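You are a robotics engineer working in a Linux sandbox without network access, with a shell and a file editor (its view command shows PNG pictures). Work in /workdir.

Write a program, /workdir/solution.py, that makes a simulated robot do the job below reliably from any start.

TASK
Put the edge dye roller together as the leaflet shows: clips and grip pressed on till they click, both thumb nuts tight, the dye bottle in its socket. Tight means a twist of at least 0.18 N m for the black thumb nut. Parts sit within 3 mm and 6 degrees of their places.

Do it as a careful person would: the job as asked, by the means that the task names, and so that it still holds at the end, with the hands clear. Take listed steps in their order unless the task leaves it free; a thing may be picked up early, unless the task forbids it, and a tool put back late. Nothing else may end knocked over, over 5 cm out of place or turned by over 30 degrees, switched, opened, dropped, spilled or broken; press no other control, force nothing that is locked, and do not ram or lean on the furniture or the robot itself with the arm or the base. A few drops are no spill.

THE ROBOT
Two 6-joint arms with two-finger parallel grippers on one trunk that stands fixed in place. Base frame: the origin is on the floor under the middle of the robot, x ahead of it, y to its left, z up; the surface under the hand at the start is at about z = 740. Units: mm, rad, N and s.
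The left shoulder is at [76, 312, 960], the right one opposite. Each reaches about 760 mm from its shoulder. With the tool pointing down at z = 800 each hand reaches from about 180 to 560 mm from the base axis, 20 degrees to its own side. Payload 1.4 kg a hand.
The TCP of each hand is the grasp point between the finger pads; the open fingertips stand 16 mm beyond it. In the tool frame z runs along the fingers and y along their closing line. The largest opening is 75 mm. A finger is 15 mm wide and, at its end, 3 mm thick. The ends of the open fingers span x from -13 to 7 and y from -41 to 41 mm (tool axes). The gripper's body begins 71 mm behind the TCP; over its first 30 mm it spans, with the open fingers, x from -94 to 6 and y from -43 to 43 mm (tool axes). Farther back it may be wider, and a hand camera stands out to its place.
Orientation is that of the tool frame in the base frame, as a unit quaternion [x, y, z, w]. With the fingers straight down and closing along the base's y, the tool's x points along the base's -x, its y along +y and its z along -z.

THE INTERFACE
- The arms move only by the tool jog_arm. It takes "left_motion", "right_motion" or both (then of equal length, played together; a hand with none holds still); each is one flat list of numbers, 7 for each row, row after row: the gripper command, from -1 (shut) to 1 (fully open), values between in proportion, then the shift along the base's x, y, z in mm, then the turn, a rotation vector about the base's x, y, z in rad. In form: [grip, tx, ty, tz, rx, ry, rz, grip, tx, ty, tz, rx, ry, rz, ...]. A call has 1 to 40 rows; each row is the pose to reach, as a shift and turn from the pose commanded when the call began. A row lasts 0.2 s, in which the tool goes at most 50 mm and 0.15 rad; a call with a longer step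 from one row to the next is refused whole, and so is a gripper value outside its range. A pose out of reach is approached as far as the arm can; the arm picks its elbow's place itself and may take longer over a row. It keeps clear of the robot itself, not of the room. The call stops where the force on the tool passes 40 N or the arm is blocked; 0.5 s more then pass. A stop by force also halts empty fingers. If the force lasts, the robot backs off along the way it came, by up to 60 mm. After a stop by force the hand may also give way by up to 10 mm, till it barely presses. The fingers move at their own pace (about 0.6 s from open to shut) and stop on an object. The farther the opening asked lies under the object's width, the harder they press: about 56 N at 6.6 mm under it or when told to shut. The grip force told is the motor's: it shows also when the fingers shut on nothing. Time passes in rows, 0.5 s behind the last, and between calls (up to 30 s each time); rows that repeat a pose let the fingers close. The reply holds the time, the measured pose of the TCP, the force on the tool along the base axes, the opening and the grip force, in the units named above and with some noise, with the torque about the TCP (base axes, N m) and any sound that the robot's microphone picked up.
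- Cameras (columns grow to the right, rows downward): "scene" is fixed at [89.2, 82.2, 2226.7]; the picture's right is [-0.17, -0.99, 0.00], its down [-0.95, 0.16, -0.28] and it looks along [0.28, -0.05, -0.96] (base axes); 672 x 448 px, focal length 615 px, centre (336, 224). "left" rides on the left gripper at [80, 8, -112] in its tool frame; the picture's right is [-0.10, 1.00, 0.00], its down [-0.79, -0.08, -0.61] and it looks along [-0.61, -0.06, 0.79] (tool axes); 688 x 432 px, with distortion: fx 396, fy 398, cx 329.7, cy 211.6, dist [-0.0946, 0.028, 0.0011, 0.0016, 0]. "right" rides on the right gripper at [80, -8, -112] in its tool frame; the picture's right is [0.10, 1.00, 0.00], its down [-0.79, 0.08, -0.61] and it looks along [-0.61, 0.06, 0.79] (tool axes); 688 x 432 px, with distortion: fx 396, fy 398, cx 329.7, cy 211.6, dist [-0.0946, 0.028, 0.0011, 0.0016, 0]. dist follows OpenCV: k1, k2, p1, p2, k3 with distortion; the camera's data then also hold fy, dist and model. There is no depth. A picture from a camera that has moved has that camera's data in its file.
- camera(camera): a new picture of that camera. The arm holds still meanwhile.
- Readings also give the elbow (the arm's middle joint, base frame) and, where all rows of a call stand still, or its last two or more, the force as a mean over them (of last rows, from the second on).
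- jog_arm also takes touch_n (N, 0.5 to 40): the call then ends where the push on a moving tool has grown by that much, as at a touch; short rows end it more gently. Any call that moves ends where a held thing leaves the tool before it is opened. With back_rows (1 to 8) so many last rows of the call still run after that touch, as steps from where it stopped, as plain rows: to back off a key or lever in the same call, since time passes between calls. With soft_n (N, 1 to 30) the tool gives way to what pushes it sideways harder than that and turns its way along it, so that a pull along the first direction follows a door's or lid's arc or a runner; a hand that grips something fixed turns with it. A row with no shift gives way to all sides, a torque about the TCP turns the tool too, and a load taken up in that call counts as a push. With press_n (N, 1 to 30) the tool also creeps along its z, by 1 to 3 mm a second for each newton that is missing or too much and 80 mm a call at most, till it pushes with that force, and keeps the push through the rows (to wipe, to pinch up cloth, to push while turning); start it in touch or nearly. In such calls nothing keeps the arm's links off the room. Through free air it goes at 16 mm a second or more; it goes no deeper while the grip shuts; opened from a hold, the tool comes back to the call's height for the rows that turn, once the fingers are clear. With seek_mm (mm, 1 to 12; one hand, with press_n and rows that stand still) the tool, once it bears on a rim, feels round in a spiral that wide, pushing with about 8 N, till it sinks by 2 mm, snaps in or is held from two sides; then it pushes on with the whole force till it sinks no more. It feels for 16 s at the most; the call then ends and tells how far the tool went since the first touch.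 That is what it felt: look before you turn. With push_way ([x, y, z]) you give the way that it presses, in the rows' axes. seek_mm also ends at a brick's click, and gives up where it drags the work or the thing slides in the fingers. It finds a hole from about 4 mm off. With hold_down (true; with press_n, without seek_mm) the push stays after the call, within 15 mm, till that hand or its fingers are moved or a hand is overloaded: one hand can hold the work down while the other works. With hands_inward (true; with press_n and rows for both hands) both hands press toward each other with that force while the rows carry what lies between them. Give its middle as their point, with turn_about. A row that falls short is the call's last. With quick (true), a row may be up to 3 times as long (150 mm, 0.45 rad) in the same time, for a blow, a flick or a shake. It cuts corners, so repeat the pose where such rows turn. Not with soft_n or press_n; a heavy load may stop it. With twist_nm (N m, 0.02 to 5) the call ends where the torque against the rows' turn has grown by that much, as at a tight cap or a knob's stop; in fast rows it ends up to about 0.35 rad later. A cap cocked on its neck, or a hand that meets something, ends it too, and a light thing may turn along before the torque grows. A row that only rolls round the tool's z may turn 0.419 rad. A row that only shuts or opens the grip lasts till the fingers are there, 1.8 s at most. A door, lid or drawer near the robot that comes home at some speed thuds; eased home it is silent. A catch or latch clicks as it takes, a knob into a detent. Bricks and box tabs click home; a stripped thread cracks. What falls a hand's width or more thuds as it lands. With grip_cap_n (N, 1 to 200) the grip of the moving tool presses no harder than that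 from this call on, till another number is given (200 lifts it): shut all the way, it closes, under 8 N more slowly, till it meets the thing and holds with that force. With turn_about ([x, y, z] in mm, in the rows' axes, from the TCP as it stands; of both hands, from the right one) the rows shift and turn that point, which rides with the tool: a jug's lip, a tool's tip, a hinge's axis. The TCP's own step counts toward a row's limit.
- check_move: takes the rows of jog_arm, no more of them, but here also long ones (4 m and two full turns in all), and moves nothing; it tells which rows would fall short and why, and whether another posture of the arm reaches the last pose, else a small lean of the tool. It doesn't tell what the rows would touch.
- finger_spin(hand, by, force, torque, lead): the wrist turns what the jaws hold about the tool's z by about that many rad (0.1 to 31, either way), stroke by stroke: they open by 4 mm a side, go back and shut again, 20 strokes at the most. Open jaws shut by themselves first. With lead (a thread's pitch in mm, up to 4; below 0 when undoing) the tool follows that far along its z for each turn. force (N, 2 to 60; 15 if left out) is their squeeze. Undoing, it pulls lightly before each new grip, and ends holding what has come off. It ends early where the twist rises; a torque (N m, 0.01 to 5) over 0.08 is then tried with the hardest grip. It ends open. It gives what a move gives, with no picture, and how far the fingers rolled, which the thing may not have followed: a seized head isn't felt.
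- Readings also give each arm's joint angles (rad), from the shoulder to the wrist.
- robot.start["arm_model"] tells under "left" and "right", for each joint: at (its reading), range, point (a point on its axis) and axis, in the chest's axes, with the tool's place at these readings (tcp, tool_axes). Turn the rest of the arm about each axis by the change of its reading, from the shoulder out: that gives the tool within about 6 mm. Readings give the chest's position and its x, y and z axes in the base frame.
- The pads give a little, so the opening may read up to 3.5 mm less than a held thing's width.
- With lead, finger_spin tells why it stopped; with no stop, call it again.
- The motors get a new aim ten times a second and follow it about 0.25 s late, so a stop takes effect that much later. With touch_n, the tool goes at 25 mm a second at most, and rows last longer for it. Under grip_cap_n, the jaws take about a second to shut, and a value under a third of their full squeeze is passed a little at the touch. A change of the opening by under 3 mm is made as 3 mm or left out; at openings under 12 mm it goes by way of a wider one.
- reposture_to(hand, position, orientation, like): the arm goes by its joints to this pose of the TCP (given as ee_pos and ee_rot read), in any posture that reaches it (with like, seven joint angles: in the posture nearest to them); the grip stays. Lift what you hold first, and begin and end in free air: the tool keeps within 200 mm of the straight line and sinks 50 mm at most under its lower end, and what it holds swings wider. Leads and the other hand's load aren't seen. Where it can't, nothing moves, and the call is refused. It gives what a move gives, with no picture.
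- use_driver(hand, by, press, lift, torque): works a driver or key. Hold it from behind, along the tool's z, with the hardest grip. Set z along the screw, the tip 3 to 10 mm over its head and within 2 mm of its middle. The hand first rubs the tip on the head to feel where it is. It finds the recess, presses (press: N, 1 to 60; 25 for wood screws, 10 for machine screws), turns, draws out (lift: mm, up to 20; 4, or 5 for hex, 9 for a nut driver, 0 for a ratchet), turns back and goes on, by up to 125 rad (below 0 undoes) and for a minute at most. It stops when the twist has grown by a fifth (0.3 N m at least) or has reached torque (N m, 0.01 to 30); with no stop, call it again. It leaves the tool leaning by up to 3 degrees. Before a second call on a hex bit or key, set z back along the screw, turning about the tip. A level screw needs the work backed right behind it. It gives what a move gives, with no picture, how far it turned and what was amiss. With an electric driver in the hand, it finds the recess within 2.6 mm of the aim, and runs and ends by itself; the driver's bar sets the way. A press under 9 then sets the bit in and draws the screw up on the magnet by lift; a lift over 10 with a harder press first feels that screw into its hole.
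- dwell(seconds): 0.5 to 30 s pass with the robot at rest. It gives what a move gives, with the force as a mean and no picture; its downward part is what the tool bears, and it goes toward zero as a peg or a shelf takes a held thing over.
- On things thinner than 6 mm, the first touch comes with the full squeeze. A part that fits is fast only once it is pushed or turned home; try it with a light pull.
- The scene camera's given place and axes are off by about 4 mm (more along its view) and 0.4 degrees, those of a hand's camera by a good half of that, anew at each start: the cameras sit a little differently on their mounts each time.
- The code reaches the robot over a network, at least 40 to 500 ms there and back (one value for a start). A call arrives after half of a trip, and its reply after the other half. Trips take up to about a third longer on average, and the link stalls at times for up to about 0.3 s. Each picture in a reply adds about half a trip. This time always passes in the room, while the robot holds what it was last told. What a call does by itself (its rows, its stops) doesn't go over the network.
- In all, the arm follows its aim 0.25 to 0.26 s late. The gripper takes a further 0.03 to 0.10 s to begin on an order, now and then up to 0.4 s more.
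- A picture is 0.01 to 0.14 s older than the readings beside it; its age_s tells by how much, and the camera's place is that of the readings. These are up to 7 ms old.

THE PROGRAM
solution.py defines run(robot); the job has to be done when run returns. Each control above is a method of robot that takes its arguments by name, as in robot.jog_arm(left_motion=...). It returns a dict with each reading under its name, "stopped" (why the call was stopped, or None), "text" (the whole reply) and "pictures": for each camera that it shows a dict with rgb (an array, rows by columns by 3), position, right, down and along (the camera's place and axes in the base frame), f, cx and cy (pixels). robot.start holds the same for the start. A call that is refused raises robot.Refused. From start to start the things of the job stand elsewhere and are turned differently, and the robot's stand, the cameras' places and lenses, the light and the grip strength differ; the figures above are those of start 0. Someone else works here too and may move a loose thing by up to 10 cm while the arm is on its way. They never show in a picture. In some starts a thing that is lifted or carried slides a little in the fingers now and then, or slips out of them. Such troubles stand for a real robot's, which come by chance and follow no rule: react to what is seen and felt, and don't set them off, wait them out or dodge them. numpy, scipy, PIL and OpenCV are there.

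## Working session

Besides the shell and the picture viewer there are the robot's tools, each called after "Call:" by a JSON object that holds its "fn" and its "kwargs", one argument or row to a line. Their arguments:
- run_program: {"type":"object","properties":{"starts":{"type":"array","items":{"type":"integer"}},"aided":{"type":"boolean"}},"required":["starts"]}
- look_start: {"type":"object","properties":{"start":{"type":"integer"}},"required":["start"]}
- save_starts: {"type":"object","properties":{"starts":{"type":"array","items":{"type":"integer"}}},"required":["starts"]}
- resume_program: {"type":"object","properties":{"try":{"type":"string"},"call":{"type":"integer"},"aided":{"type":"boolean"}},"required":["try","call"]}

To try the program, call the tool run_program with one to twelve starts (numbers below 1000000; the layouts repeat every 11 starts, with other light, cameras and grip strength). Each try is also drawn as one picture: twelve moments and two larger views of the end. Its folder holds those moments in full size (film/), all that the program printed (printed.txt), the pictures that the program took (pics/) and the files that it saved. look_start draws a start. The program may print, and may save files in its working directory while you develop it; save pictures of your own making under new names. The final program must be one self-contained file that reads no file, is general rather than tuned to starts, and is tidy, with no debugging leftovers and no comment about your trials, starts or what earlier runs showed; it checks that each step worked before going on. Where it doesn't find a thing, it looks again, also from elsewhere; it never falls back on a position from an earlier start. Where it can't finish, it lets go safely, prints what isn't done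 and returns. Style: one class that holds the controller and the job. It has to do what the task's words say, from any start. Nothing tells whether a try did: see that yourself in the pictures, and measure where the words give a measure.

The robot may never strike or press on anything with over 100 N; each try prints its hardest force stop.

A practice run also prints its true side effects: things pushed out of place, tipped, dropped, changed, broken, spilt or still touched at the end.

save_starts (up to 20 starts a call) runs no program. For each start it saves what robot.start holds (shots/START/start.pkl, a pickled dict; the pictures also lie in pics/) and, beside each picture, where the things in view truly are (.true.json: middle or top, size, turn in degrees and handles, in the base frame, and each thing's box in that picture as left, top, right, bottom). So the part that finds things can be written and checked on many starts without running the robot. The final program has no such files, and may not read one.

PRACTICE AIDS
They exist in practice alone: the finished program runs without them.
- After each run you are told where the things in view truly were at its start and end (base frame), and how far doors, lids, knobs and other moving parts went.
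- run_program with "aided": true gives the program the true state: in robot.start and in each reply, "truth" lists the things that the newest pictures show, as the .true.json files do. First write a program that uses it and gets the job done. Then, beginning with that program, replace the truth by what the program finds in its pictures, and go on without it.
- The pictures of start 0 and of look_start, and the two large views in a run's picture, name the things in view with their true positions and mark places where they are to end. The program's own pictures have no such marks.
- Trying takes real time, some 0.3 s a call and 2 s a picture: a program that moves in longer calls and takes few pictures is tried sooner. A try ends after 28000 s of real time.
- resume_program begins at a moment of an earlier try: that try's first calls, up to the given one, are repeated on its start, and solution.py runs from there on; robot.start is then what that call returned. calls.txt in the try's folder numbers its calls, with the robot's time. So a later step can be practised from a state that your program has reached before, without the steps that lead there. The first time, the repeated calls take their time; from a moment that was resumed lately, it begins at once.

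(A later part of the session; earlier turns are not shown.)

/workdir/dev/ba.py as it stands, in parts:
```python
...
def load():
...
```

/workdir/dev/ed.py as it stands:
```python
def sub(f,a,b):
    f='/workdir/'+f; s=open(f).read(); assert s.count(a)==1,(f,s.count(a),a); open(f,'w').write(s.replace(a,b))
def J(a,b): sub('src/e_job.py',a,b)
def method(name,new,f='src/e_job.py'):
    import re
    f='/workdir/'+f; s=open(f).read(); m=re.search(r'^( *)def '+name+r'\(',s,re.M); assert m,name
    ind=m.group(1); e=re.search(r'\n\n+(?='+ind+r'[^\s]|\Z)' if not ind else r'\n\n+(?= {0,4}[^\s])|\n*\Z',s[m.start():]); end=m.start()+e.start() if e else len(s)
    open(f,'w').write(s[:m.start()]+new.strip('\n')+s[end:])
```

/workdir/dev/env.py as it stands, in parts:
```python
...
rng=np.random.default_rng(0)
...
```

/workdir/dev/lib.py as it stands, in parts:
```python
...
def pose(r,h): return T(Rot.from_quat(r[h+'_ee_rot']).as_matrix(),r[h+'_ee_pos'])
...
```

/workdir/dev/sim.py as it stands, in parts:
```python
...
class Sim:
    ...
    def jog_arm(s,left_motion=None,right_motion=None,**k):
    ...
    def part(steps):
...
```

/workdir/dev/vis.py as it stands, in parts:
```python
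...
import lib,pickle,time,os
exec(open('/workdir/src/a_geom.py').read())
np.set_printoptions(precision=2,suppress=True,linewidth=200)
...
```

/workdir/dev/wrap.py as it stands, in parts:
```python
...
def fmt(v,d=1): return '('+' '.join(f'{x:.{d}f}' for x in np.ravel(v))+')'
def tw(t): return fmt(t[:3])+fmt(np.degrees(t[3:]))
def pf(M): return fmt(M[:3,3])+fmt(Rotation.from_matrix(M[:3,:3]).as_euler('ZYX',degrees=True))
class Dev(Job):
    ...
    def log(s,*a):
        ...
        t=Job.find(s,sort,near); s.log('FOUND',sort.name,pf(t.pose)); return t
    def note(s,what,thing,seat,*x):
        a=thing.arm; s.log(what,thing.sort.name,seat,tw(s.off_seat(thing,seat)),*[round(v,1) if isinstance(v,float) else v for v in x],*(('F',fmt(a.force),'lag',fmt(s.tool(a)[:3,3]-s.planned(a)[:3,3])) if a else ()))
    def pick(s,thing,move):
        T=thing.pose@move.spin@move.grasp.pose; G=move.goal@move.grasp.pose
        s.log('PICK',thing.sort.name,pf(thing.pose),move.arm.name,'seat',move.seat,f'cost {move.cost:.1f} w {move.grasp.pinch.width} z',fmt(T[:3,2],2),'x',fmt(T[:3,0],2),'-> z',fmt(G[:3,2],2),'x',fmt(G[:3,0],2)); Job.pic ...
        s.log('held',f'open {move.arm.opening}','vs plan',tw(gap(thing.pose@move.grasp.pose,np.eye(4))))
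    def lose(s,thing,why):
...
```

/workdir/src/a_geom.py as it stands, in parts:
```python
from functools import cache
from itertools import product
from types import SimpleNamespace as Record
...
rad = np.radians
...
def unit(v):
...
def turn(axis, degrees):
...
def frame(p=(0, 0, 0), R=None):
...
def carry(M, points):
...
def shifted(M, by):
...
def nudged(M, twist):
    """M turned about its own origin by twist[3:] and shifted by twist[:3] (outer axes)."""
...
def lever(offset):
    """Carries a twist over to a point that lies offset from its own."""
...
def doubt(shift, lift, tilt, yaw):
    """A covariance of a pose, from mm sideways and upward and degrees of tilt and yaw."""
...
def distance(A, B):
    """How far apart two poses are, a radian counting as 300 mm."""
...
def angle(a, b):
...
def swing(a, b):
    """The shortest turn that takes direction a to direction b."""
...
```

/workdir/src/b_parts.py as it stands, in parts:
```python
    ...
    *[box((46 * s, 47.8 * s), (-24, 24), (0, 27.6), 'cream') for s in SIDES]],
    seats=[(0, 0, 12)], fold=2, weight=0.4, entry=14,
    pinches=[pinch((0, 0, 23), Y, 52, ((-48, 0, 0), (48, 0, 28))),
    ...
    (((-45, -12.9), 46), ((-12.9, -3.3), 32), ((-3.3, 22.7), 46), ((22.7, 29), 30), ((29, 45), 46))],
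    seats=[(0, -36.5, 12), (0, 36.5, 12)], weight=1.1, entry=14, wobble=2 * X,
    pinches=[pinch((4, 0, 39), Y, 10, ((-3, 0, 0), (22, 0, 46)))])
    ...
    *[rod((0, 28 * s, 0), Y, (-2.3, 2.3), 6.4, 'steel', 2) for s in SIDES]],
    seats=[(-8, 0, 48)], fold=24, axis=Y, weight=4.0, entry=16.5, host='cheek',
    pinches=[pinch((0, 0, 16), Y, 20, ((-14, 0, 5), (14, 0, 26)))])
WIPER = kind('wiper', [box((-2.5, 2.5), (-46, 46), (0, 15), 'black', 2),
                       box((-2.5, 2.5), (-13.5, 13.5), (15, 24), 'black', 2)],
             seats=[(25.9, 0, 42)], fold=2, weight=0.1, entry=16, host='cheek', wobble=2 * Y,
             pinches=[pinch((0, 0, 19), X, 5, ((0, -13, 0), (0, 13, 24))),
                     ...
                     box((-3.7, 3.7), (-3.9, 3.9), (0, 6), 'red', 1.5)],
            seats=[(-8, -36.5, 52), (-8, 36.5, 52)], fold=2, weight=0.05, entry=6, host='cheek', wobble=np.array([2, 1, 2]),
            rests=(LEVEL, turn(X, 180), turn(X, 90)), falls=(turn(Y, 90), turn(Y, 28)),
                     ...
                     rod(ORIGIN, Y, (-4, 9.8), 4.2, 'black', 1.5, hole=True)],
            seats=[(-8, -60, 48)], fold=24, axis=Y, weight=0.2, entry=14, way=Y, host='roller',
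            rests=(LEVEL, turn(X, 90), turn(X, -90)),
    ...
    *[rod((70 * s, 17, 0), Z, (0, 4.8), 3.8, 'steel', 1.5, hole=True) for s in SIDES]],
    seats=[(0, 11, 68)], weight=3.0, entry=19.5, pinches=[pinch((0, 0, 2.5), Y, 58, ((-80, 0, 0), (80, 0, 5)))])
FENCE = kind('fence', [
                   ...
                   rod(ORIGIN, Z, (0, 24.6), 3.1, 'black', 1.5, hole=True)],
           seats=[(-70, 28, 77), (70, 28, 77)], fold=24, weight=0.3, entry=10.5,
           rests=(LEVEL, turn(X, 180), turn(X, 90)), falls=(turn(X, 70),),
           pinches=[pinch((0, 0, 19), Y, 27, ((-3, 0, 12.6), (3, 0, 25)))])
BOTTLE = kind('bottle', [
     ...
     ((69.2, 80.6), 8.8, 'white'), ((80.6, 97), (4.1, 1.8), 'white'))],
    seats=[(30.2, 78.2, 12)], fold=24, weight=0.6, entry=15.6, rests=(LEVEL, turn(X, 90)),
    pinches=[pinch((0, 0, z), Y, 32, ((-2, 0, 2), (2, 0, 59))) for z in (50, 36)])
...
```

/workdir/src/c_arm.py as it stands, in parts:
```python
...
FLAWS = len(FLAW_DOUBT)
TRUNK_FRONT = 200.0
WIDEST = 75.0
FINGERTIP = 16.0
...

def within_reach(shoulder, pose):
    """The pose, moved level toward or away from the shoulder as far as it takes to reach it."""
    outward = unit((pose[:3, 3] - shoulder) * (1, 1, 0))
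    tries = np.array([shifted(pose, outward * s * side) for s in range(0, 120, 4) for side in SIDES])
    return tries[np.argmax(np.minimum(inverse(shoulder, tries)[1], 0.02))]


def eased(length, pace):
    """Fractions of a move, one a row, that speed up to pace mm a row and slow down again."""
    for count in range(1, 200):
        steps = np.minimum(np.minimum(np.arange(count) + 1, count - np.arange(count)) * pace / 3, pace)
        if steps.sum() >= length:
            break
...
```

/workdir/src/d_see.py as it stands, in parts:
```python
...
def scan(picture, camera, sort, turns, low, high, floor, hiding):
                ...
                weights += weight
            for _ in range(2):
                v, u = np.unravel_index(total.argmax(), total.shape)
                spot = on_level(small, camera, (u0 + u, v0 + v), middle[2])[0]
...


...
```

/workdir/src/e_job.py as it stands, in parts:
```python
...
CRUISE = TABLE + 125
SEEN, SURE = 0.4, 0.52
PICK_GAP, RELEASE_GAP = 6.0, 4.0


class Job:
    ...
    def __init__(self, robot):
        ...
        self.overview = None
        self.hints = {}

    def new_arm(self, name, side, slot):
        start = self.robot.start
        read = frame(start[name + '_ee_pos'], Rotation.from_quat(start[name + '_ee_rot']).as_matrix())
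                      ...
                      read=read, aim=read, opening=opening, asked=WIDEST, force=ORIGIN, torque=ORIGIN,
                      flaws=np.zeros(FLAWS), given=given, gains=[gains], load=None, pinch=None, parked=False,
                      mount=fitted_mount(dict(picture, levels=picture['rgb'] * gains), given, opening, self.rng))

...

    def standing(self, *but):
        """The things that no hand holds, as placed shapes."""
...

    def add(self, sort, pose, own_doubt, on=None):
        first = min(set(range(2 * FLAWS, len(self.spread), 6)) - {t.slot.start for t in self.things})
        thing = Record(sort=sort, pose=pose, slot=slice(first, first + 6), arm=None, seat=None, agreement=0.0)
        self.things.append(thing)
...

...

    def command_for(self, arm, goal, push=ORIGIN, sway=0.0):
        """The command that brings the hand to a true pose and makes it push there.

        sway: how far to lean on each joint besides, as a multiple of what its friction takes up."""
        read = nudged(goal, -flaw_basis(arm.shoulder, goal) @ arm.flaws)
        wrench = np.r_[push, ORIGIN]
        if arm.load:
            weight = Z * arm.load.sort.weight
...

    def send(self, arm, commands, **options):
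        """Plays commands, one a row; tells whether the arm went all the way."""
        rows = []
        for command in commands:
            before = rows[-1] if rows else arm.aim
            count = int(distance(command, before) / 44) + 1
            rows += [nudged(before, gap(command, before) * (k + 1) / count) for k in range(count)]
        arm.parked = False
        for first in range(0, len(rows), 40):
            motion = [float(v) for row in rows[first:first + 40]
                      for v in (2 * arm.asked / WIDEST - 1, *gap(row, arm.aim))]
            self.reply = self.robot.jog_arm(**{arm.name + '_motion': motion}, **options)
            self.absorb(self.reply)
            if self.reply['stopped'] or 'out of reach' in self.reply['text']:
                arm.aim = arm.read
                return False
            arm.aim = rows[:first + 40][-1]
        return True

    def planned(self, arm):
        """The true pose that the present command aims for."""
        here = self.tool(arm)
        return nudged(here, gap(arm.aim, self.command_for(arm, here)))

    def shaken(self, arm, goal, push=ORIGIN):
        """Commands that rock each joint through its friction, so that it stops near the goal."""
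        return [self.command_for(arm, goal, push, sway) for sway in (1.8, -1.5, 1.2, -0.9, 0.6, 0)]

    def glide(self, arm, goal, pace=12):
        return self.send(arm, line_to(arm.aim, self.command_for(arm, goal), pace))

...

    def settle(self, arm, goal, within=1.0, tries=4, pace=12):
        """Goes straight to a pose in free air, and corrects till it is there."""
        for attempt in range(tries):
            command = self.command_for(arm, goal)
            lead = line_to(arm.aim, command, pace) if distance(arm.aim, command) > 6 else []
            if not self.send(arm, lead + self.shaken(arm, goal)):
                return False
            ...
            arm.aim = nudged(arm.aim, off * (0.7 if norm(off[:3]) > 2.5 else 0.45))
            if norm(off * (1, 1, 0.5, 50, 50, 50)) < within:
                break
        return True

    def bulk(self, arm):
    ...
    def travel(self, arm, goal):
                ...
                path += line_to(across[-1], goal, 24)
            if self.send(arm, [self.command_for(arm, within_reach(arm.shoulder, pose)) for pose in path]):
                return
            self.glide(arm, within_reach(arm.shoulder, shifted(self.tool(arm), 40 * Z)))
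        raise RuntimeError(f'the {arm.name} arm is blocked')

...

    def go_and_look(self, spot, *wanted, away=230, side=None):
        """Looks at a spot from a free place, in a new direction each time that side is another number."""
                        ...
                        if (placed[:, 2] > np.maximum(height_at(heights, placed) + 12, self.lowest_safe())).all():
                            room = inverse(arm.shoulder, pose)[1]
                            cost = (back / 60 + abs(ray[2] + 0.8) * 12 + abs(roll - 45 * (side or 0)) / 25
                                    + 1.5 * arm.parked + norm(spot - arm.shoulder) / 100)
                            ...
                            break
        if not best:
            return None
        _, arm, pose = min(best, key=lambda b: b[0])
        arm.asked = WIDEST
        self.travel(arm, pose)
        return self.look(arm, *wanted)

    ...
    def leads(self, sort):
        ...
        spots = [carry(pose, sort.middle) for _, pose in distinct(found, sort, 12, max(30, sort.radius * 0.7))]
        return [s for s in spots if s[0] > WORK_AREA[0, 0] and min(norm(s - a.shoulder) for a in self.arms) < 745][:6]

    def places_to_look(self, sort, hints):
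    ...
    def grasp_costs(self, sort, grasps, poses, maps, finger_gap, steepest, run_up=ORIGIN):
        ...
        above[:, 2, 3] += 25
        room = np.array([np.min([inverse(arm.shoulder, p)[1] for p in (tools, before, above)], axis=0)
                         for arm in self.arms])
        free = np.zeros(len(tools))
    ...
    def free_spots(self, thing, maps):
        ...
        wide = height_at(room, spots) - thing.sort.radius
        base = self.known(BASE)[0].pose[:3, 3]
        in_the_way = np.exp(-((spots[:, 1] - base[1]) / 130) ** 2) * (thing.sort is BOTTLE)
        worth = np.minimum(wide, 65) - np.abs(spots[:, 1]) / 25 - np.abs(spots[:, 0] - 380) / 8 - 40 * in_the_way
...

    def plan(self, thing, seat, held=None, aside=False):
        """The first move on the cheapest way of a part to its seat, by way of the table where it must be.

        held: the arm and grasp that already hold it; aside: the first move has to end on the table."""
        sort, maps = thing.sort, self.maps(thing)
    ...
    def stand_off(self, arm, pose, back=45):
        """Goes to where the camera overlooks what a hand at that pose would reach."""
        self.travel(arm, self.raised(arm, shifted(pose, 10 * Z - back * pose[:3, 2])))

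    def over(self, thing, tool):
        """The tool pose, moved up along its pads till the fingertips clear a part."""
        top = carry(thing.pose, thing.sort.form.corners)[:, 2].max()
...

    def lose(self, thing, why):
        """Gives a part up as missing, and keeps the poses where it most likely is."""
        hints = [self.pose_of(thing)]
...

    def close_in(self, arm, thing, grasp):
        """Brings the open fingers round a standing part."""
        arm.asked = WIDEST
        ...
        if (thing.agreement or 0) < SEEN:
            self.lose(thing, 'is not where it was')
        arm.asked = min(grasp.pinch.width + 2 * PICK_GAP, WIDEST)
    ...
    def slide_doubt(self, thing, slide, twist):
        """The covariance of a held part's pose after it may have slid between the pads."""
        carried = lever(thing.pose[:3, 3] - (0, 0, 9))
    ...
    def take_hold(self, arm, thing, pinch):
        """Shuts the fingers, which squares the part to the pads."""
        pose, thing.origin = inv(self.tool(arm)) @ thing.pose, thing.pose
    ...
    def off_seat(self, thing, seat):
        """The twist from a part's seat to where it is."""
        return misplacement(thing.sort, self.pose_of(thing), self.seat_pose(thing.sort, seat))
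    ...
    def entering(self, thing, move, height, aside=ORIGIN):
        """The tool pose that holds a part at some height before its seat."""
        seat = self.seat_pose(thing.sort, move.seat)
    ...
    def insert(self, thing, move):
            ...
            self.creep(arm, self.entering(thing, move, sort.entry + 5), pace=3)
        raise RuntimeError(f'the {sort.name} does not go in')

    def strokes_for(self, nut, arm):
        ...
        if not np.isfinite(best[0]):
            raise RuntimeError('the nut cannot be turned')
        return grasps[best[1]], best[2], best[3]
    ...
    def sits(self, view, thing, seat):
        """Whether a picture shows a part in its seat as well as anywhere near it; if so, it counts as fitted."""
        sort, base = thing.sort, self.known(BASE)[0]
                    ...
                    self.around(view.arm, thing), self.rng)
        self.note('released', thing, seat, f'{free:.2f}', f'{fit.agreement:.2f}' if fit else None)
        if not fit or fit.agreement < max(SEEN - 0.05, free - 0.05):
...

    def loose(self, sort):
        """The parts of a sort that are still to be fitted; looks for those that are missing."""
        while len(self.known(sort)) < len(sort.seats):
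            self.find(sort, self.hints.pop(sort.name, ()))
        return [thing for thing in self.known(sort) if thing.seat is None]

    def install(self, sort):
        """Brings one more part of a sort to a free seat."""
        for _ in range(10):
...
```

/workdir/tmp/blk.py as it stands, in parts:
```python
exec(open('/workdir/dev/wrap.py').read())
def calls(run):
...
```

```bash
cd /workdir; grep -v '^       pic' runs/013_start4/log.txt | cut -c1-230 | sed -n 14,110p
```

```text
[20 58s] recognise nut (377 -60 752) 45 0.73 (379.2 -62.2 739.9)(0.4 -0.0 -0.1) 
       nut:0.74(0.7 0.1 -0.1)0.1
[22 61s] FOUND nut (379.0 -62.0 740.1)(0.0 -0.0 -0.1)
[25 75s] recognise nut (400 -155 752) 45 0.76 (403.0 -159.3 740.3)(2.4 -0.1 -0.1) 
       nut:0.75(-0.1 -0.3 0.2)0.1
[27 78s] FOUND nut (403.3 -159.1 740.2)(0.0 -0.1 -0.0)
[27 78s] PICK plate (413.0 -413.4 761.1)(-6.8 0.1 -0.1) right seat 0 cost 1.9 w 58 z (0.38 -0.05 -0.92) x (-0.92 0.11 -0.38) -> z (0.38 0.00 -0.93) x (-0.93 -0.00 -0.38)
[40 99s] held open 57.5 vs plan (0.9 0.0 0.7)(-0.1 0.3 0.1)
[48 114s] lined up plate 0 (-0.7 0.2 24.0)(-0.1 0.1 0.1) 0 F (-2.5 -2.1 -3.6) lag (-0.6 -0.0 0.1)
[49 117s] feel plate 0 (1.1 -0.0 14.6)(0.1 0.1 -0.0) 15.0 0.0 F (1.1 0.9 -3.5) lag (1.0 0.0 -0.4)
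[50 119s] feel plate 0 (-0.5 0.1 5.8)(-0.1 0.1 0.0) 7.6 0.0 F (-1.9 -1.1 -3.6) lag (-0.5 0.2 -1.9)
[51 121s] feel plate 0 (0.4 0.8 1.5)(0.2 -0.2 -0.1) -1.2 0.0 F (-4.2 -1.7 -3.9) lag (0.4 0.8 2.8)
[52 124s] feel plate 0 (0.0 0.2 0.9)(0.2 -0.2 -0.0) -3 0.7 F (3.2 2.0 -1.1) lag (1.8 1.1 7.3)
[53 124s] looked plate 0 (0.1 -0.3 0.7)(0.2 -0.1 0.1) 0.9 F (3.2 2.0 -1.1) lag (1.6 0.7 7.1)
[59 131s] released plate 0 (-0.4 -0.5 0.7)(-0.3 0.0 0.0) 0.85 0.85
       plate:0.85(-0.1 -0.5 0.3)0.1
[59 131s] PICK fence (405.0 -489.1 759.7)(-6.4 -0.5 -0.6) right seat 0 cost 1.7 w 5 z (0.50 -0.07 -0.86) x (-0.86 0.09 -0.51) -> z (0.50 0.00 -0.87) x (-0.87 -0.00 -0.50)
[69 148s] held open 3.9 vs plan (0.1 -0.1 0.1)(-0.1 0.3 0.3)
[73 156s] lined up fence 0 (-1.1 -0.3 17.2)(-0.4 0.1 0.1) 0 F (-0.8 0.0 -0.5) lag (-1.0 -0.2 -0.2)
[74 159s] feel fence 0 (2.3 1.0 13.1)(0.4 -0.7 0.0) 10.0 0.0 F (0.0 1.1 0.0) lag (1.9 0.8 3.0)
[75 161s] feel fence 0 (1.4 2.2 12.5)(0.2 -0.4 0.1) 7.1 0.8 F (-6.1 -4.5 1.0) lag (3.7 3.4 9.7)
[76 163s] feel fence 0 (2.5 0.6 13.1)(0.2 -0.6 -0.0) 6.5 1.0 F (1.8 1.5 1.2) lag (5.3 2.1 11.8)
[77 163s] looked fence 0 (1.5 1.8 13.6)(0.2 -0.6 0.2) 14.6 F (1.8 1.5 1.2) lag (4.9 2.1 11.8)
[80 168s] lined up fence 0 (0.0 -0.3 18.4)(-0.1 -0.1 -0.2) 1 F (-5.7 -3.7 -0.4) lag (-0.5 0.5 0.3)
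[81 171s] feel fence 0 (1.5 0.5 12.4)(0.1 -0.3 -0.1) 10.0 0.0 F (0.6 0.4 0.1) lag (1.3 0.5 2.5)
[82 173s] feel fence 0 (0.1 0.3 5.3)(-0.1 0.3 0.0) 6.4 0.6 F (-0.2 -0.7 0.2) lag (2.0 1.3 2.0)
[83 175s] feel fence 0 (1.3 1.1 1.0)(0.2 -0.3 0.0) -1.7 0.0 F (2.2 0.5 -0.2) lag (1.1 1.0 2.7)
[84 177s] feel fence 0 (0.5 0.8 0.1)(0.1 -0.1 0.1) -3 0.7 F (0.0 0.0 -0.7) lag (2.6 1.8 6.6)
[85 177s] looked fence 0 (0.7 0.7 0.3)(0.2 -0.1 0.1) 0.5 F (0.0 0.0 -0.7) lag (2.2 1.7 7.0)
[91 185s] released fence 0 (0.3 0.5 -0.1)(-0.2 -0.0 0.2) 0.76 0.74
       fence:0.74(0.1 0.4 -0.0)0.2
[91 185s] PICK nut (403.3 -159.0 740.2)(0.0 -0.1 -0.0) right seat 0 cost 1.4 w 27 z (0.04 -0.13 -0.99) x (0.26 -0.96 0.13) -> z (-0.04 0.13 -0.99) x (-0.26 0.96 0.13)
[106 210s] held open 26.0 vs plan (1.5 0.0 0.5)(-0.1 -0.0 -0.0)
[114 225s] lined up nut 0 (0.8 -0.9 14.4)(0.1 -0.0 -0.0) 0 F (-1.2 0.2 -0.8) lag (0.4 -0.7 -0.2)
[115 228s] feel nut 0 (2.0 1.1 12.0)(0.5 -0.4 -0.0) 6.0 0.0 F (-4.9 -1.9 1.0) lag (1.9 0.8 5.9)
[116 230s] feel nut 0 (2.0 1.0 12.0)(0.6 -0.5 -0.0) 6.0 1.0 F (-1.6 -1.4 1.8) lag (3.0 2.5 10.1)
[117 232s] feel nut 0 (2.4 0.7 12.3)(0.5 -0.6 -0.0) 6.0 1.0 F (2.9 0.7 3.3) lag (3.4 2.3 10.3)
[118 232s] looked nut 0 (2.5 0.5 12.2)(0.6 -0.6 -0.0) 12.4 F (2.9 0.7 3.3) lag (3.5 1.8 10.2)
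[121 236s] lined up nut 0 (0.8 -0.8 14.3)(0.1 0.0 -0.0) 1 F (-0.3 0.4 -0.4) lag (0.3 -0.6 0.2)
[122 239s] feel nut 0 (2.7 1.4 11.8)(0.3 -0.3 -0.0) 6.0 0.0 F (-1.8 -0.6 0.2) lag (2.5 1.1 5.7)
[123 241s] feel nut 0 (2.3 1.7 12.0)(0.5 -0.6 -0.0) 5.8 1.0 F (3.8 1.0 3.4) lag (3.3 3.2 10.2)
[124 243s] feel nut 0 (2.9 1.2 12.0)(0.5 -0.6 -0.0) 6.0 1.0 F (3.7 1.3 3.6) lag (3.9 2.8 10.1)
[125 243s] looked nut 0 (3.1 0.5 12.2)(0.2 -0.8 -0.0) 12.4 F (3.7 1.3 3.6) lag (3.9 1.8 10.3)
[131 251s] lined up nut 0 (0.1 -0.4 14.6)(0.1 -0.2 -0.0) 2 F (-2.5 -0.6 -1.5) lag (0.2 -0.9 0.4)
[132 254s] feel nut 0 (0.4 1.9 8.2)(0.5 -0.2 -0.0) 6.0 0.0 F (3.4 2.8 1.4) lag (0.3 1.8 2.1)
[133 256s] feel nut 0 (0.4 2.1 7.9)(0.7 -0.2 -0.0) 2.2 0.5 F (1.2 0.9 3.3) lag (0.8 2.6 7.6)
[134 259s] feel nut 0 (0.5 1.3 7.2)(0.5 -0.2 -0.0) 0.9 2.3 F (1.4 2.4 3.4) lag (3.3 5.3 15.7)
[135 259s] looked nut 0 (0.2 1.2 7.8)(0.2 -0.4 -0.0) 7.9 F (1.4 2.4 3.4) lag (3.2 4.9 15.9)
[135 259s] first turn nut 0 (0.2 1.2 7.8)(0.2 -0.4 -0.0) 6 F (1.4 2.4 3.4) lag (3.2 4.9 15.9)
[137 260s] turned nut 0 (0.2 1.4 8.1)(0.4 -0.5 -0.0) F (3.0 1.7 3.0) lag (2.8 4.1 8.8)
[143 268s] free nut 0 (0.0 1.0 8.9)(-0.0 -0.3 -0.0)
[143 268s] strokes nut 0 (0.0 1.0 8.9)(-0.0 -0.0 -0.0) 300 105 7.5
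[160 302s] stroke nut 0 (0.3 -0.8 7.8)(0.4 0.4 -0.0) 0 26.6 lag [-0.4  2.1  0.2] [0.4 0.4 0.2] T [ 0.15 -0.45  0.02] [-0.7 -0.1  1.4]
[166 318s] stroke nut 0 (0.4 -0.7 7.1)(0.5 0.5 -0.0) 1 26.6 lag [-0.5  2.4 -1.7] [0.7 0.4 0.5] T [-0.11  0.14  0.04] [4.  3.2 0.5]
[171 334s] stroke nut 0 (0.4 -0.7 7.1)(0.5 0.5 -0.0) 2 26.6 lag [-0.1  1.7 -3.1] [0.3 0.9 0.7] T [ 0.05 -0.34  0.09] [0.1 0.1 0.7]
[176 350s] stroke nut 0 (0.4 -0.7 7.1)(0.5 0.5 -0.0) 3 26.6 lag [-0.6  1.5 -3.2] [0.3 0.8 0.5] T [ 0.42 -0.67  0.06] [-1.  -0.9 -1.4]
[182 365s] stroke nut 0 (0.4 -0.7 5.6)(0.7 0.6 -0.0) 4 26.6 lag [-0.1  0.9 -1.6] [0.2 0.4 0.2] T [-0.05 -0.11  0.02] [ 0.8  0.3 -0.6]
[187 381s] stroke nut 0 (0.4 -0.7 5.6)(0.7 0.6 -0.0) 5 26.5 lag [-0.6  2.9 -2.6] [0.5 0.6 0.3] T [ 0.17 -0.11  0.03] [2.5 0.8 1.2]
[192 396s] stroke nut 0 (0.4 -0.7 5.6)(0.7 0.6 -0.0) 6 26.7 lag [ 0.1  1.8 -1.4] [0.5 0.6 0.4] T [-0.06 -0.08  0.05] [1.6 1.4 2. ]
[198 411s] stroke nut 0 (0.5 -0.7 4.1)(0.8 0.7 -0.0) 7 26.3 lag [-1.1  3.1 -1.2] [0.5 0.5 0.3] T [ 0.09 -0.15  0.04] [-0.1  1.2 -0.5]
[203 426s] stroke nut 0 (0.5 -0.7 4.1)(0.8 0.7 -0.0) 8 26.7 lag [-1.1  2.9 -3.2] [0.5 0.9 0.5] T [-0.08  0.26  0.07] [0.7 0.5 0.1]
[208 442s] stroke nut 0 (0.5 -0.7 4.1)(0.8 0.7 -0.0) 9 26.3 lag [ 0.4  2.5 -1.5] [0.5 0.6 0.8] T [ 0.26 -0.48 -0.01] [3.4 2.6 0.2]
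[214 458s] stroke nut 0 (0.5 -0.7 2.4)(0.8 0.8 -0.0) 10 26.7 lag [-0.7  2.3  0.2] [0.2 0.3 0.7] T [ 0.08 -0.02  0.07] [4.  2.5 1.5]
[219 474s] stroke nut 0 (0.5 -0.7 2.4)(0.8 0.8 -0.0) 11 26.5 lag [ 0.1  1.  -1.8] [-0.6  0.2  3.2] T [ 0.14 -0.2   0.52] [ 5.8  2.5 -0.2]
[224 489s] stroke nut 0 (0.5 -0.7 2.4)(0.8 0.8 -0.0) 12 26.7 lag [ 0.3  1.1 -2.3] [-0.6  0.1  3. ] T [ 0.08 -0.06  0.43] [ 2.8 -0.4  3.5]
[230 505s] stroke nut 0 (0.4 -0.7 1.8)(0.9 0.9 -0.0) 13 26.7 lag [-0.1  1.6 -1.4] [-0.2 -0.1  4. ] T [-0.09  0.1   0.66] [2.  0.3 2.7]
[235 518s]    !! stopped in row 14 (right hand): the held thing left the tool; the commanded pose is now the measured one
[235 518s] stroke nut 0 (0.4 -0.7 1.8)(0.9 0.9 -0.0) 14 26.7 lag [20.7 13.2 -0.6] [ -2.4  -5.7 101.7] T [ 0.02 -0.02  0.01] [-0.4 -0.4  1.1]
[238 523s] LOST nut was missed
[240 524s] recognise nut (464 -23 831) 50 0.62 (462.8 -22.4 818.2)(-60.1 -0.2 1.4) 
       nut:0.63(-1.0 0.2 -0.2)1.9
[242 528s] FOUND nut (463.5 -21.9 817.3)(-60.0 -0.1 1.1)
[242 528s] PICK nut (463.5 -21.9 817.3)(-60.0 -0.1 1.1) right seat 0 cost 1.5 w 27 z (0.11 -0.08 -0.99) x (0.70 -0.70 0.14) -> z (-0.04 0.13 -0.99) x (-0.26 0.96 0.13)
[258 554s] held open 26.2 vs plan (-0.3 -0.0 0.9)(-0.3 1.9 -0.0)
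[259 559s]    !! stopped in row 16 (right hand): the held thing left the tool; the commanded pose is now the measured one
[262 566s] LOST nut has slipped out
[264 571s] recognise nut (464 -22 830) 50 0.60 (463.1 -22.5 818.2)(-44.4 -1.0 1.3) 
       nut:0.62(-1.6 0.1 0.1)1.1
[266 574s] FOUND nut (463.5 -22.0 817.4)(-45.0 -1.0 1.1)
[266 574s] PICK nut (463.5 -22.0 817.4)(-45.0 -1.0 1.1) right seat 0 cost 1.5 w 27 z (0.12 -0.09 -0.99) x (0.70 -0.70 0.15) -> z (-0.04 0.13 -0.99) x (-0.26 0.96 0.13)
[279 596s] held open 26.3 vs plan (0.1 -0.0 -0.4)(-0.3 1.8 -0.0)
[280 601s]    !! stopped in row 15 (right hand): the held thing left the tool; the commanded pose is now the measured one
[283 608s] LOST nut has slipped out
[285 612s] recognise nut (464 -22 831) 50 0.60 (463.1 -22.8 818.4)(-44.3 -1.8 1.2) 
       nut:0.59(-1.8 0.1 0.1)1.2
[287 615s] FOUND nut (463.6 -22.1 817.4)(-45.0 -1.4 1.0)
[287 615s] PICK nut (463.6 -22.1 817.4)(-45.0 -1.4 1.0) right seat 0 cost 1.5 w 27 z (0.12 -0.10 -0.99) x (0.70 -0.70 0.16) -> z (-0.04 0.13 -0.99) x (-0.26 0.96 0.13)
[297 634s] held open 26.3 vs plan (-0.9 0.0 1.1)(-0.2 1.4 -0.0)
[298 642s]    !! stopped in row 30 (right hand): the held thing left the tool; the commanded pose is now the measured one
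[301 646s] LOST nut has slipped out
[303 650s] recognise nut (464 -22 830) 50 0.60 (463.5 -22.1 817.6)(0.4 -1.7 0.1) 
       nut:0.60(0.3 -0.2 0.7)1.5
[305 653s] FOUND nut (463.9 -21.8 816.9)(0.2 -1.2 -0.0)
[305 653s] PICK nut (463.9 -21.8 816.9)(0.2 -1.2 -0.0) right seat 0 cost 1.5 w 27 z (0.11 -0.09 -0.99) x (0.70 -0.70 0.15) -> z (-0.04 0.13 -0.99) x (-0.26 0.96 0.13)
[318 676s] held open 26.3 vs plan (0.0 -0.0 0.5)(-0.3 1.5 -0.0)
[319 680s]    !! stopped in row 16 (right hand): the held thing left the tool; the commanded pose is now the measured one
[322 688s] LOST nut has slipped out
```

```bash
cd /workdir; mkdir -p old/v1; cp src/*.py old/v1/; cat > tmp/e1.py <<'EOF'
exec(open('/workdir/dev/ed.py').read())
B='src/b_parts.py'; C='src/c_arm.py'
sub('src/a_geom.py',"from functools import cache\n","from collections import Counter\nfrom functools import cache\n")
method('kind','''
def kind(name, parts, seats=(), pinches=(), rests=(LEVEL,), falls=(), fold=1, axis=Z, weight=0.0, way=-Z, entry=0.0,
         stop=0.0, slack=(1.2, 1.2), play=(0.7, 0.7, 0.3, 0.4, 0.4, 0.6), press=(), host=None):
    """A sort of thing.

    rests: ways to set it down; falls: other ways it may lie; fold: the order of its symmetry about axis.
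    It goes in along way. It meets a rim at entry before its seat, unless it is within slack (along x, and across), and
    slides in till stop before it. play: how loosely it sits, in mm and degrees; press: the forces to try till it
    snaps; host: the sort that takes it."""
    form = shape(*parts)
    return Record(name=name, form=form, laden=form, middle=form.middle, radius=form.radius, weight=weight,
                  seats=[frame(p) for p in seats], pinches=pinches, rests=rests, falls=falls, axis=axis, round=fold > 2,
                  spins=np.array([frame(R=turn(axis, 360 * k / fold)) for k in range(fold)]),
                  way=way, entry=entry, stop=stop, slack=np.array(slack), press=press, host=host,
                  play=np.diag(np.r_[play[:3], rad(play[3:])] ** 2), riders=(), grasps=None)
''',B)
sub(B,"seats=[(0, 0, 12)], fold=2, weight=0.4, entry=14,","seats=[(0, 0, 12)], fold=2, weight=0.4, entry=14, slack=(1.3, 1.3), play=(0.8, 0.8, 0.3, 0.4, 0.4, 0.9),")
sub(B,"weight=1.1, entry=14, wobble=2 * X,","weight=1.1, entry=14, slack=(0.9, 0.8), play=(0.5, 0.4, 0.3, 2, 0.4, 0.4),")
sub(B,"seats=[(-8, 0, 48)], fold=24, axis=Y, weight=4.0, entry=16.5, host='cheek',\n    pinches","seats=[(-8, 0, 48)], fold=24, axis=Y, weight=4.0, entry=16.5, slack=(1.0, 1.3), play=(0.7, 1.2, 0.3, 0.4, 0.4, 0.7),\n    host=CHEEK, pinches")
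sub(B,"seats=[(25.9, 0, 42)], fold=2, weight=0.1, entry=16, host='cheek', wobble=2 * Y,","seats=[(25.9, 0, 42)], fold=2, weight=0.1, entry=16, slack=(0.8, 9), play=(0.6, 1.8, 0.3, 0.4, 2, 0.6),\n             host=CHEEK,")
sub(B,"seats=[(-8, -36.5, 52), (-8, 36.5, 52)], fold=2, weight=0.05, entry=6, host='cheek', wobble=np.array([2, 1, 2]),","seats=[(-8, -36.5, 53), (-8, 36.5, 53)], fold=2, weight=0.05, entry=5, stop=1.2, slack=(1.1, 9),\n            play=(0.8, 1.5, 0.6, 2, 1, 2), press=(22, 26, 30), host=CHEEK,")
sub(B,"weight=0.2, entry=14, way=Y, host='roller',","weight=0.2, way=Y, entry=14, play=(1, 2.5, 0.6, 0.8, 0.4, 0.8),\n            press=(16, 20, 24, 28), host=ROLLER,")
sub(B,"seats=[(0, 11, 68)], weight=3.0, entry=19.5, pinches=[pinch((0, 0, 2.5), Y, 58, ((-80, 0, 0), (80, 0, 5)))])","seats=[(0, 11, 68.2)], weight=3.0, entry=19,\n    pinches=[pinch((x, 0, 2.5), Y, 58, ((-80, 0, 0), (80, 0, 5))) for x in (0, 20, -20, -35)])")
sub(B,"seats=[(-70, 28, 77), (70, 28, 77)], fold=24, weight=0.3, entry=10.5,","seats=[(-70, 28, 77.5), (70, 28, 77.5)], fold=24, weight=0.3, entry=10, stop=6, slack=(1.4, 1.4),\n           play=(0.4, 0.4, 2.5, 1, 1, 1),")
sub(B,"pinches=[pinch((0, 0, 19), Y, 27, ((-3, 0, 12.6), (3, 0, 25)))])","pinches=[pinch((0, 0, 19), Y, 27, ((-3, 0, 12.6), (3, 0, 25))),\n                    pinch((0, 0, 6), Y, 18, ((-2, 0, 0), (2, 0, 12.6)), 1)])")
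sub(B,"seats=[(30.2, 78.2, 12)], fold=24, weight=0.6, entry=15.6, rests=(LEVEL, turn(X, 90)),","seats=[(30.2, 78.2, 12)], fold=24, weight=0.6, entry=15.6, slack=(0.9, 0.9), play=(0.4, 0.4, 0.3, 0.8, 0.8, 1),\n    rests=(LEVEL, turn(X, 90)),")
sub(C,"TRUNK_FRONT = 200.0\n","TRUNK_FRONT, TRUNK_TOP = 160.0, 870.0\nHAND_CORNERS = np.array([(x, y * side, z) for side in SIDES for x, y, z in (\n    (7, 41, 16), (10, 60, -60), (-102, 60, -45), (-90, 45, -215), (0, 45, -215), (106, 24, -100), (106, 24, -138))], float)\n")
method('inverse','''
def inverse(shoulder, poses, offsets=0.0):
    """Joint angles for tool poses, and the room left to the joints' limits and the trunk (negative: out of reach)."""
    R, (low, high) = poses[..., :3, :3], LIMITS.T + offsets
    wrist = poses[..., :3, 3] - R @ WRIST_TO_TCP - shoulder
    az = np.arctan2(wrist[..., 1], wrist[..., 0])
    c, s = np.cos(az), np.sin(az)
    across = c[..., None] * R[..., 1, :] - s[..., None] * R[..., 0, :]
    t = np.pi + np.arctan2(-c * R[..., 0, 2] - s * R[..., 1, 2], -R[..., 2, 2])
    out = np.hypot(wrist[..., 0], wrist[..., 1]) - SHOULDER_OUT - WRIST_LINK * np.sin(t)
    up = wrist[..., 2] - WRIST_LINK * np.cos(t)
    stretch = (out ** 2 + up ** 2 - UPPER_ARM ** 2 - FOREARM ** 2) / (2 * UPPER_ARM * FOREARM)
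    longest = np.cos(low[2] - ELBOW_BEND)
    bend = np.arccos(np.clip(stretch, -1, longest))
    a = np.arctan2(out, up) - np.arctan2(FOREARM * np.sin(bend), UPPER_ARM + FOREARM * np.cos(bend))
    q = np.stack([az, a, bend + ELBOW_BEND, t - a - bend - ELBOW_BEND, np.arcsin(np.clip(across[..., 2], -1, 1)),
                  np.arctan2(-across[..., 0], across[..., 1])], -1)
    room = np.minimum(q - low, high - q)
    room[..., 2] = np.minimum(high[2] - q[..., 2], (longest - stretch) * 2)
    ahead, above = (poses[..., k, 3:] + R[..., k, :] @ HAND_CORNERS.T - edge
                    for k, edge in ((0, TRUNK_FRONT), (2, TRUNK_TOP)))
    return q, np.minimum(room.min(-1), (np.maximum(ahead, above).min(-1) - 25) / 150)
''',C)
method('within_reach','''
def within_reach(shoulder, pose):
    """The pose, moved level along the arm and tipped as far as it takes to reach it."""
    if inverse(shoulder, pose)[1] >= 0.015:
        return pose
    outward = unit((pose[:3, 3] - shoulder) * (1, 1, 0))
    shifts, tips = np.arange(-120, 121, 3), np.arange(-24, 25, 1.5)
    tries = np.array([[nudged(pose, np.r_[ORIGIN, np.cross(Z, outward) * rad(tip)])] * len(shifts) for tip in tips])
    tries[..., :3, 3] += np.outer(shifts, outward)
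    worth = np.minimum(inverse(shoulder, tries)[1], 0.015) * 1e4 - np.hypot(shifts, 4 * tips[:, None])
    return tries[np.unravel_index(worth.argmax(), worth.shape)]
''',C)
EOF
python3 tmp/e1.py; python3 - <<'EOF'
import pickle
f=open('/workdir/runs/013_start10/mv.pkl','rb')
for _ in range(1000):
    try: n,name,k,r=pickle.load(f)
    except EOFError: break
    if 'heard' in r: print(n,repr(r['heard']),repr(r['stopped']))
EOF
grep -h "held open" runs/01*/log.txt | awk '{print $5}' | sort -n | uniq -c | tr '\n' ';'; grep -h "PICK trough" runs/01*/log.txt | cut -c1-120 | head -20
```

```text
135 'snap' None
198 'snap' None
229 'snap' 'stopped in row 31 (right hand): the arm was blocked; the commanded pose is now the measured one'
      1 2.0;      1 3.9;      1 4.0;      2 9.2;      2 9.3;      1 9.4;      2 9.5;      3 9.6;      3 12.9;      1 13.0;      1 19.7;      3 19.8;      1 26.0;      3 26.2;      3 26.3;      1 26.4;      3 26.6;      4 26.7;      4 26.8;      1 26.9;      1 30.4;      1 30.9;      1 31.1;      3 50.5;      1 50.6;      2 50.8;      1 50.9;      1 57.5;      1 57.7;      1 57.8;[39 117s] PICK trough (258.6 140.0 739.5)(121.7 0.1 0.1) right seat 0 cost 1.5 w 52 z (-0.07 0.11 -0.99) x (0.52 -0.84 -
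[87 233s] PICK trough (670.4 352.6 739.6)(-9.4 -0.2 0.2) left seat 0 cost 2.5 w 52 z (0.60 -0.10 -0.79) x (-0.78 0.13 -0
[86 234s] PICK trough (501.7 473.2 739.6)(52.8 -0.3 -0.0) left seat 0 cost 2.5 w 52 z (0.37 0.49 -0.79) x (-0.48 -0.63 -
[40 115s] PICK trough (703.6 376.0 739.6)(123.0 -0.2 -0.2) left seat None cost 19.8 w 2 z (0.51 0.33 -0.79) x (-0.66 -0.
[69 180s] PICK trough (289.9 33.4 739.8)(149.8 -0.1 0.2) right seat 0 cost 1.9 w 52 z (-0.33 0.19 -0.92) x (0.80 -0.46 -
[99 231s] PICK trough (535.5 -48.7 750.8)(-179.8 -0.1 -0.3) right seat 0 cost 2.5 w 52 z (0.38 0.01 -0.92) x (-0.92 -0.0
[37 104s] PICK trough (440.7 487.2 746.2)(104.1 0.1 -0.2) left seat 0 cost 2.5 w 52 z (-0.12 0.48 -0.87) x (0.21 -0.84 -
[63 157s] PICK trough (587.6 50.2 752.1)(-179.5 -0.9 0.2) left seat 0 cost 2.9 w 52 z (0.49 0.00 -0.87) x (-0.87 -0.01 -
[95 206s] PICK trough (588.4 50.5 751.9)(-179.6 -1.1 0.1) left seat 0 cost 2.9 w 52 z (0.59 0.00 -0.80) x (-0.80 -0.01 -
```

```bash
cd /workdir; cat > tmp/e2.py <<'EOF'
exec(open('/workdir/dev/ed.py').read())
J("""SEEN, SURE = 0.4, 0.52
PICK_GAP, RELEASE_GAP = 6.0, 4.0
""","""GONE, SEEN, SURE = 0.27, 0.4, 0.52
PICK_GAP, RELEASE_GAP = 6.0, 4.0
PECKS = lattice((-5, -5, 0), (5, 5, 0), 0.5)[:, :2]
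PATIENCE = 16
""")
J("""        self.hints = {}
""","""        self.hints = {}
        self.heard = []
        self.setbacks = 0
""")
J("load=None, pinch=None, parked=False,","load=None, width=0.0, parked=False,")
J("""    def standing(self, *but):""","""    def loose(self, sort):
        return [thing for thing in self.known(sort) if thing.seat is None]

    @property
    def base(self):
        return self.known(BASE)[0]

    def standing(self, *but):""")
J("arm=None, seat=None, agreement=0.0)","arm=None, seat=None, due=None,\n                       agreement=0.0)")
J("wrench = np.r_[push, ORIGIN]\n","wrench = np.r_[push, ORIGIN][:6]\n")
J('''        """The command that brings the hand to a true pose and makes it push there.
''','''        """The command that brings the hand to a true pose and makes it push (N) and twist (N mm) there.
''')
J('''    def command_for(self''','''    def room(self, arm, poses):
        """How much room the arm has left to its limits, with the hand truly at these poses."""
        shift = arm.flaws[10:13] - mid_flaws(*arm.shoulder)[1][:3] @ arm.flaws[:10]
        return inverse(arm.shoulder + shift, poses, arm.flaws[:6])[1]

    def command_for(self''')
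method('send','''
    def send(self, arm, commands, **options):
        """Plays commands, one a row; tells whether the arm went all the way."""
        rows = []
        for command in commands:
            before = rows[-1] if rows else arm.aim
            count = int(distance(command, before) / 44) + 1
            rows += [nudged(before, gap(command, before) * (k + 1) / count) for k in range(count)]
        arm.parked = False
        for first in range(0, len(rows), 40):
            motion = [float(v) for row in rows[first:first + 40]
                      for v in (2 * arm.asked / WIDEST - 1, *gap(row, arm.aim))]
            reply = self.robot.jog_arm(**{arm.name + '_motion': motion}, **options)
            self.absorb(reply)
            self.heard.append(str(reply.get('heard')))
            stopped = reply['stopped'] or 'out of reach' in reply['text']
            arm.aim = arm.read if stopped else rows[:first + 40][-1]
            self.check_grip(arm)
            if stopped:
                return False
        return True

    def check_grip(self, arm):
        """Notices by the fingers' opening that a held part has slipped out or round."""
        if arm.load and abs(arm.opening - arm.width) > np.clip(arm.width / 2, 0.5, 3):
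            if arm.opening < 0.5:
                self.lose(arm.load, 'has slipped out')
            arm.width = arm.opening
            raise RuntimeError(f'the {arm.load.sort.name} has slipped in the fingers')
''')
method('glide','''
    def rock_through(self, arm, *stations):
        """Goes by stations of (pose, push, rows), rocking the joints so that their friction doesn't bend the way."""
        path = [arm.aim]
        for pose, push, rows in stations:
            start, end = path[-1], self.command_for(arm, pose, push)
            path += [nudged(start, gap(end, start) * (k + 1) / rows) for k in range(rows)]
        path = path[1:] + [end] * 3
        rock = gap(self.command_for(arm, pose, push, 1.3), end)
        return self.send(arm, [nudged(command, rock * (-1) ** (left + 1) * min(1, left / 3))
                               for command, left in zip(path, reversed(range(len(path))))])
''')
method('creep','''
    def creep(self, arm, goal, pace=3.0, push=ORIGIN):
        """Goes slowly and straight to a pose, at pace mm a row."""
        rows = int(distance(arm.aim, self.command_for(arm, goal, push)) / pace) + 1
        return self.rock_through(arm, (goal, push, int(np.clip(rows, 2, 36))))

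    def rise(self, arm, height):
        self.creep(arm, within_reach(arm.shoulder, shifted(self.tool(arm), height * Z)), pace=5)
''')
method('shaken','')
J("lead + self.shaken(arm, goal)):","lead + shake):")
J("""            lead = line_to(arm.aim, command, pace) if distance(arm.aim, command) > 6 else []
""","""            lead = line_to(arm.aim, command, 12) if distance(arm.aim, command) > 6 else []
            shake = [self.command_for(arm, goal, sway=sway) for sway in (1.8, -1.5, 1.2, -0.9, 0.6, 0)]
""")
J("def settle(self, arm, goal, within=1.0, tries=4, pace=12):","def settle(self, arm, goal, within=1.0):")
J("""        for attempt in range(tries):
            command""","""        for _ in range(2):
            command""")
J("""            if not self.send(arm, lead + shake):
                return False
""","""            if not self.send(arm, lead + shake):
                break
""")
J("""< within:
                break
        return True
""","""< within:
                break
""")
J("""            if self.send(arm, [self.command_for(arm, within_reach(arm.shoulder, pose)) for pose in path]):
                return
            self.glide(arm, within_reach(arm.shoulder, shifted(self.tool(arm), 40 * Z)))
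""","""            commands = [within_reach(arm.shoulder, self.command_for(arm, pose)) for pose in path]
            if self.send(arm, commands) or distance(arm.read, commands[-1]) < 20:
                return
            self.rise(arm, 40)
""")
method('open_to','''
    def open_to(self, arm, opening, commands=(), **options):
        """Opens or shuts the fingers, and then plays commands."""
        arm.asked = float(np.clip(opening, 0, WIDEST))
        return self.send(arm, [arm.aim, *commands], **options)
''')
J("room = inverse(arm.shoulder, pose)[1]\n","room = self.room(arm, pose)\n")
J("""        if not best:
            return None
""","""        if not best:
            raise RuntimeError('a place cannot be looked at')
""")
J("def go_and_look(self, spot, *wanted, away=230, side=None):","def go_and_look(self, spot, *wanted, away=230, side=0, but=None):")
J("abs(roll - 45 * (side or 0))","abs(roll - 45 * side)")
J("""        self.travel(arm, pose)
        return self.look(arm, *wanted)""","""        self.travel(arm, pose)
        return self.look(arm, *wanted, but=but)""")
J("""        return [s for s in spots if s[0] > WORK_AREA[0, 0] and min(norm(s - a.shoulder) for a in self.arms) < 745][:6]
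""","""        return [spot for spot in spots if self.in_range(spot)][:6]

    def in_range(self, spot):
        return WORK_AREA[0, 0] - 20 < spot[0] and min(norm(spot - arm.shoulder) for arm in self.arms) < 745
""")
method('find','''
    def find(self, sort):
        """Looks for one more thing of a sort: where it was last, where the scene camera shows its like, everywhere."""
        hints = self.hints.get(sort.name, ())
        least = SEEN + 0.2 * (sort in (CHEEK, PLATE))
        for spot, reach, side in self.places_to_look(sort, hints):
            if not self.in_range(spot):
                continue
            view = self.go_and_look(spot, away=int(200 + sort.radius / 2 + reach / 2), side=side)
            found = self.recognise(view, sort, spot, reach, hints)
            if not found or found.score < least or not self.in_range(found.fit.pose[:3, 3]):
                continue
            thing = self.adopt(view, sort, found)
            for rider, place in sort.riders:
                self.add(rider, thing.pose @ frame(place), doubt(1.0, 0.4, 0.6, 0.8), thing)
            if sort in FIXTURES and found.score > SURE:
                return
            spot = carry(thing.pose, sort.middle)
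            view = self.go_and_look(spot, thing, away=int(190 + sort.radius / 2), side=side - 1 if side > -1 else 1)
            if sort in FIXTURES or (thing.agreement or 0) > max(least + 0.03, found.score - 0.15, 0.95 - found.score):
                return
            self.forget(thing)
            found = self.recognise(view, sort, spot, 35)
            if found and found.score > least + SURE - SEEN:
                self.adopt(view, sort, found)
                return
        self.overview = None
        raise RuntimeError(f'no {sort.name} can be found')
''')
method('survey','')
J("room = np.array([np.min([inverse(arm.shoulder, p)[1] for p in (tools, before, above)], axis=0)\n                         for arm in self.arms])",
  "room = np.array([np.min([self.room(arm, p) for p in (tools, before, above)], axis=0) for arm in self.arms])")
J("""        base = self.known(BASE)[0].pose[:3, 3]
        in_the_way = np.exp(-((spots[:, 1] - base[1]) / 130) ** 2) * (thing.sort is BOTTLE)""",
"""        in_the_way = np.exp(-((spots[:, 1] - self.base.pose[1, 3]) / 130) ** 2) * (thing.sort is BOTTLE)""")
s=open('/workdir/src/e_job.py').read()
s=s[:s.index('    def plan(self')]+open('/workdir/tmp/tail.py').read()
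import re
s=re.sub(r'\n{3,}(?=    )','\n\n',s)
open('/workdir/src/e_job.py','w').write(s)
EOF
cat > tmp/tail.py <<'EOF'
    def first_grasps(self, thing, grasps, maps):
        """What it costs to take a part up, by arm and grasp; with the part's spin and the hand's skew for each.

        A light part may be taken a little askew: the pads square it."""
        sort = thing.sort
        if thing.arm:
            cost = np.full((2, len(grasps)), np.inf)
            cost[int(thing.arm is self.arms[1]), -1] = 0
            return cost, np.zeros(cost.shape, int), np.zeros(cost.shape)
        skews = np.array((0, -12, 12, -24, 24) if sort is CLIP else (0, -12, 12) if sort in LOOSE else (0,))
        costs, spins = self.best_spins(sort, grasps, [self.skewed(thing, skew) for skew in skews], maps, PICK_GAP, 22)
        costs = costs + np.square(skews / 7)[:, None, None] + self.rng.uniform(0, 1.5 * self.setbacks, costs.shape[1:])
        best = costs.argmin(axis=0)
        return costs.min(axis=0), np.take_along_axis(spins, best[None], 0)[0], skews[best]

    def skewed(self, thing, degrees):
        middle = carry(thing.pose, thing.sort.middle)
        return frame(middle, turn(Z, degrees)) @ frame(-middle) @ thing.pose

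    def plan(self, thing, seat, aside=False, without=None):
        """The first move on the cheapest way of a part to its seat, by way of the table where it must be.

        aside: the first move has to end on the table; without: a thing to think away."""
        sort, maps = thing.sort, self.maps(thing, without)
        grasps = grasps_of(sort)
        if thing.arm:
            grasps = grasps + [Record(pose=inv(thing.pose), pinch=Record(width=thing.arm.width), spot=sort.middle, cost=0)]
        start, spin, skew = self.first_grasps(thing, grasps, maps)
        goals = [self.seat_pose(sort, seat)]
        (fit,), (end_spin,) = self.best_spins(sort, grasps, goals, maps, RELEASE_GAP, 46, -sort.way * (sort.entry + 6))
        total = start + fit + (np.inf if aside else 0)
        a, g = np.unravel_index(total.argmin(), total.shape)
        goal, cost = goals[0] @ sort.spins[end_spin[a, g]], total[a, g]
        spots = self.free_spots(thing, maps) if cost > 14 else ()
        if len(spots):
            goals = [resting(sort, R, spot) for spot in spots for R in stances(sort, 30, fallen=False)]
            take, spins = self.best_spins(sort, grasps, goals, maps, PICK_GAP, 8)
            leans = round(360 / LEAN_STEP)
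            tips = (0, -1, 1, -2, 2) if sort in LOOSE or sort is GRIP else (0,)
            index = np.arange(len(grasps))
            like = np.array([np.where(index < len(sort.grasps), index // leans * leans + (index + k) % leans, index)
                             for k in tips])
            put = take[:, :, like] + 0.7 * np.square(tips)[:, None]
            to_go = fit
            for _ in range(3):
                onward = put.min(axis=2) + 10 + np.minimum((take + to_go).min(axis=(1, 2)), 1000)[:, None, None]
                to_go = np.minimum(fit, onward.min(axis=0))
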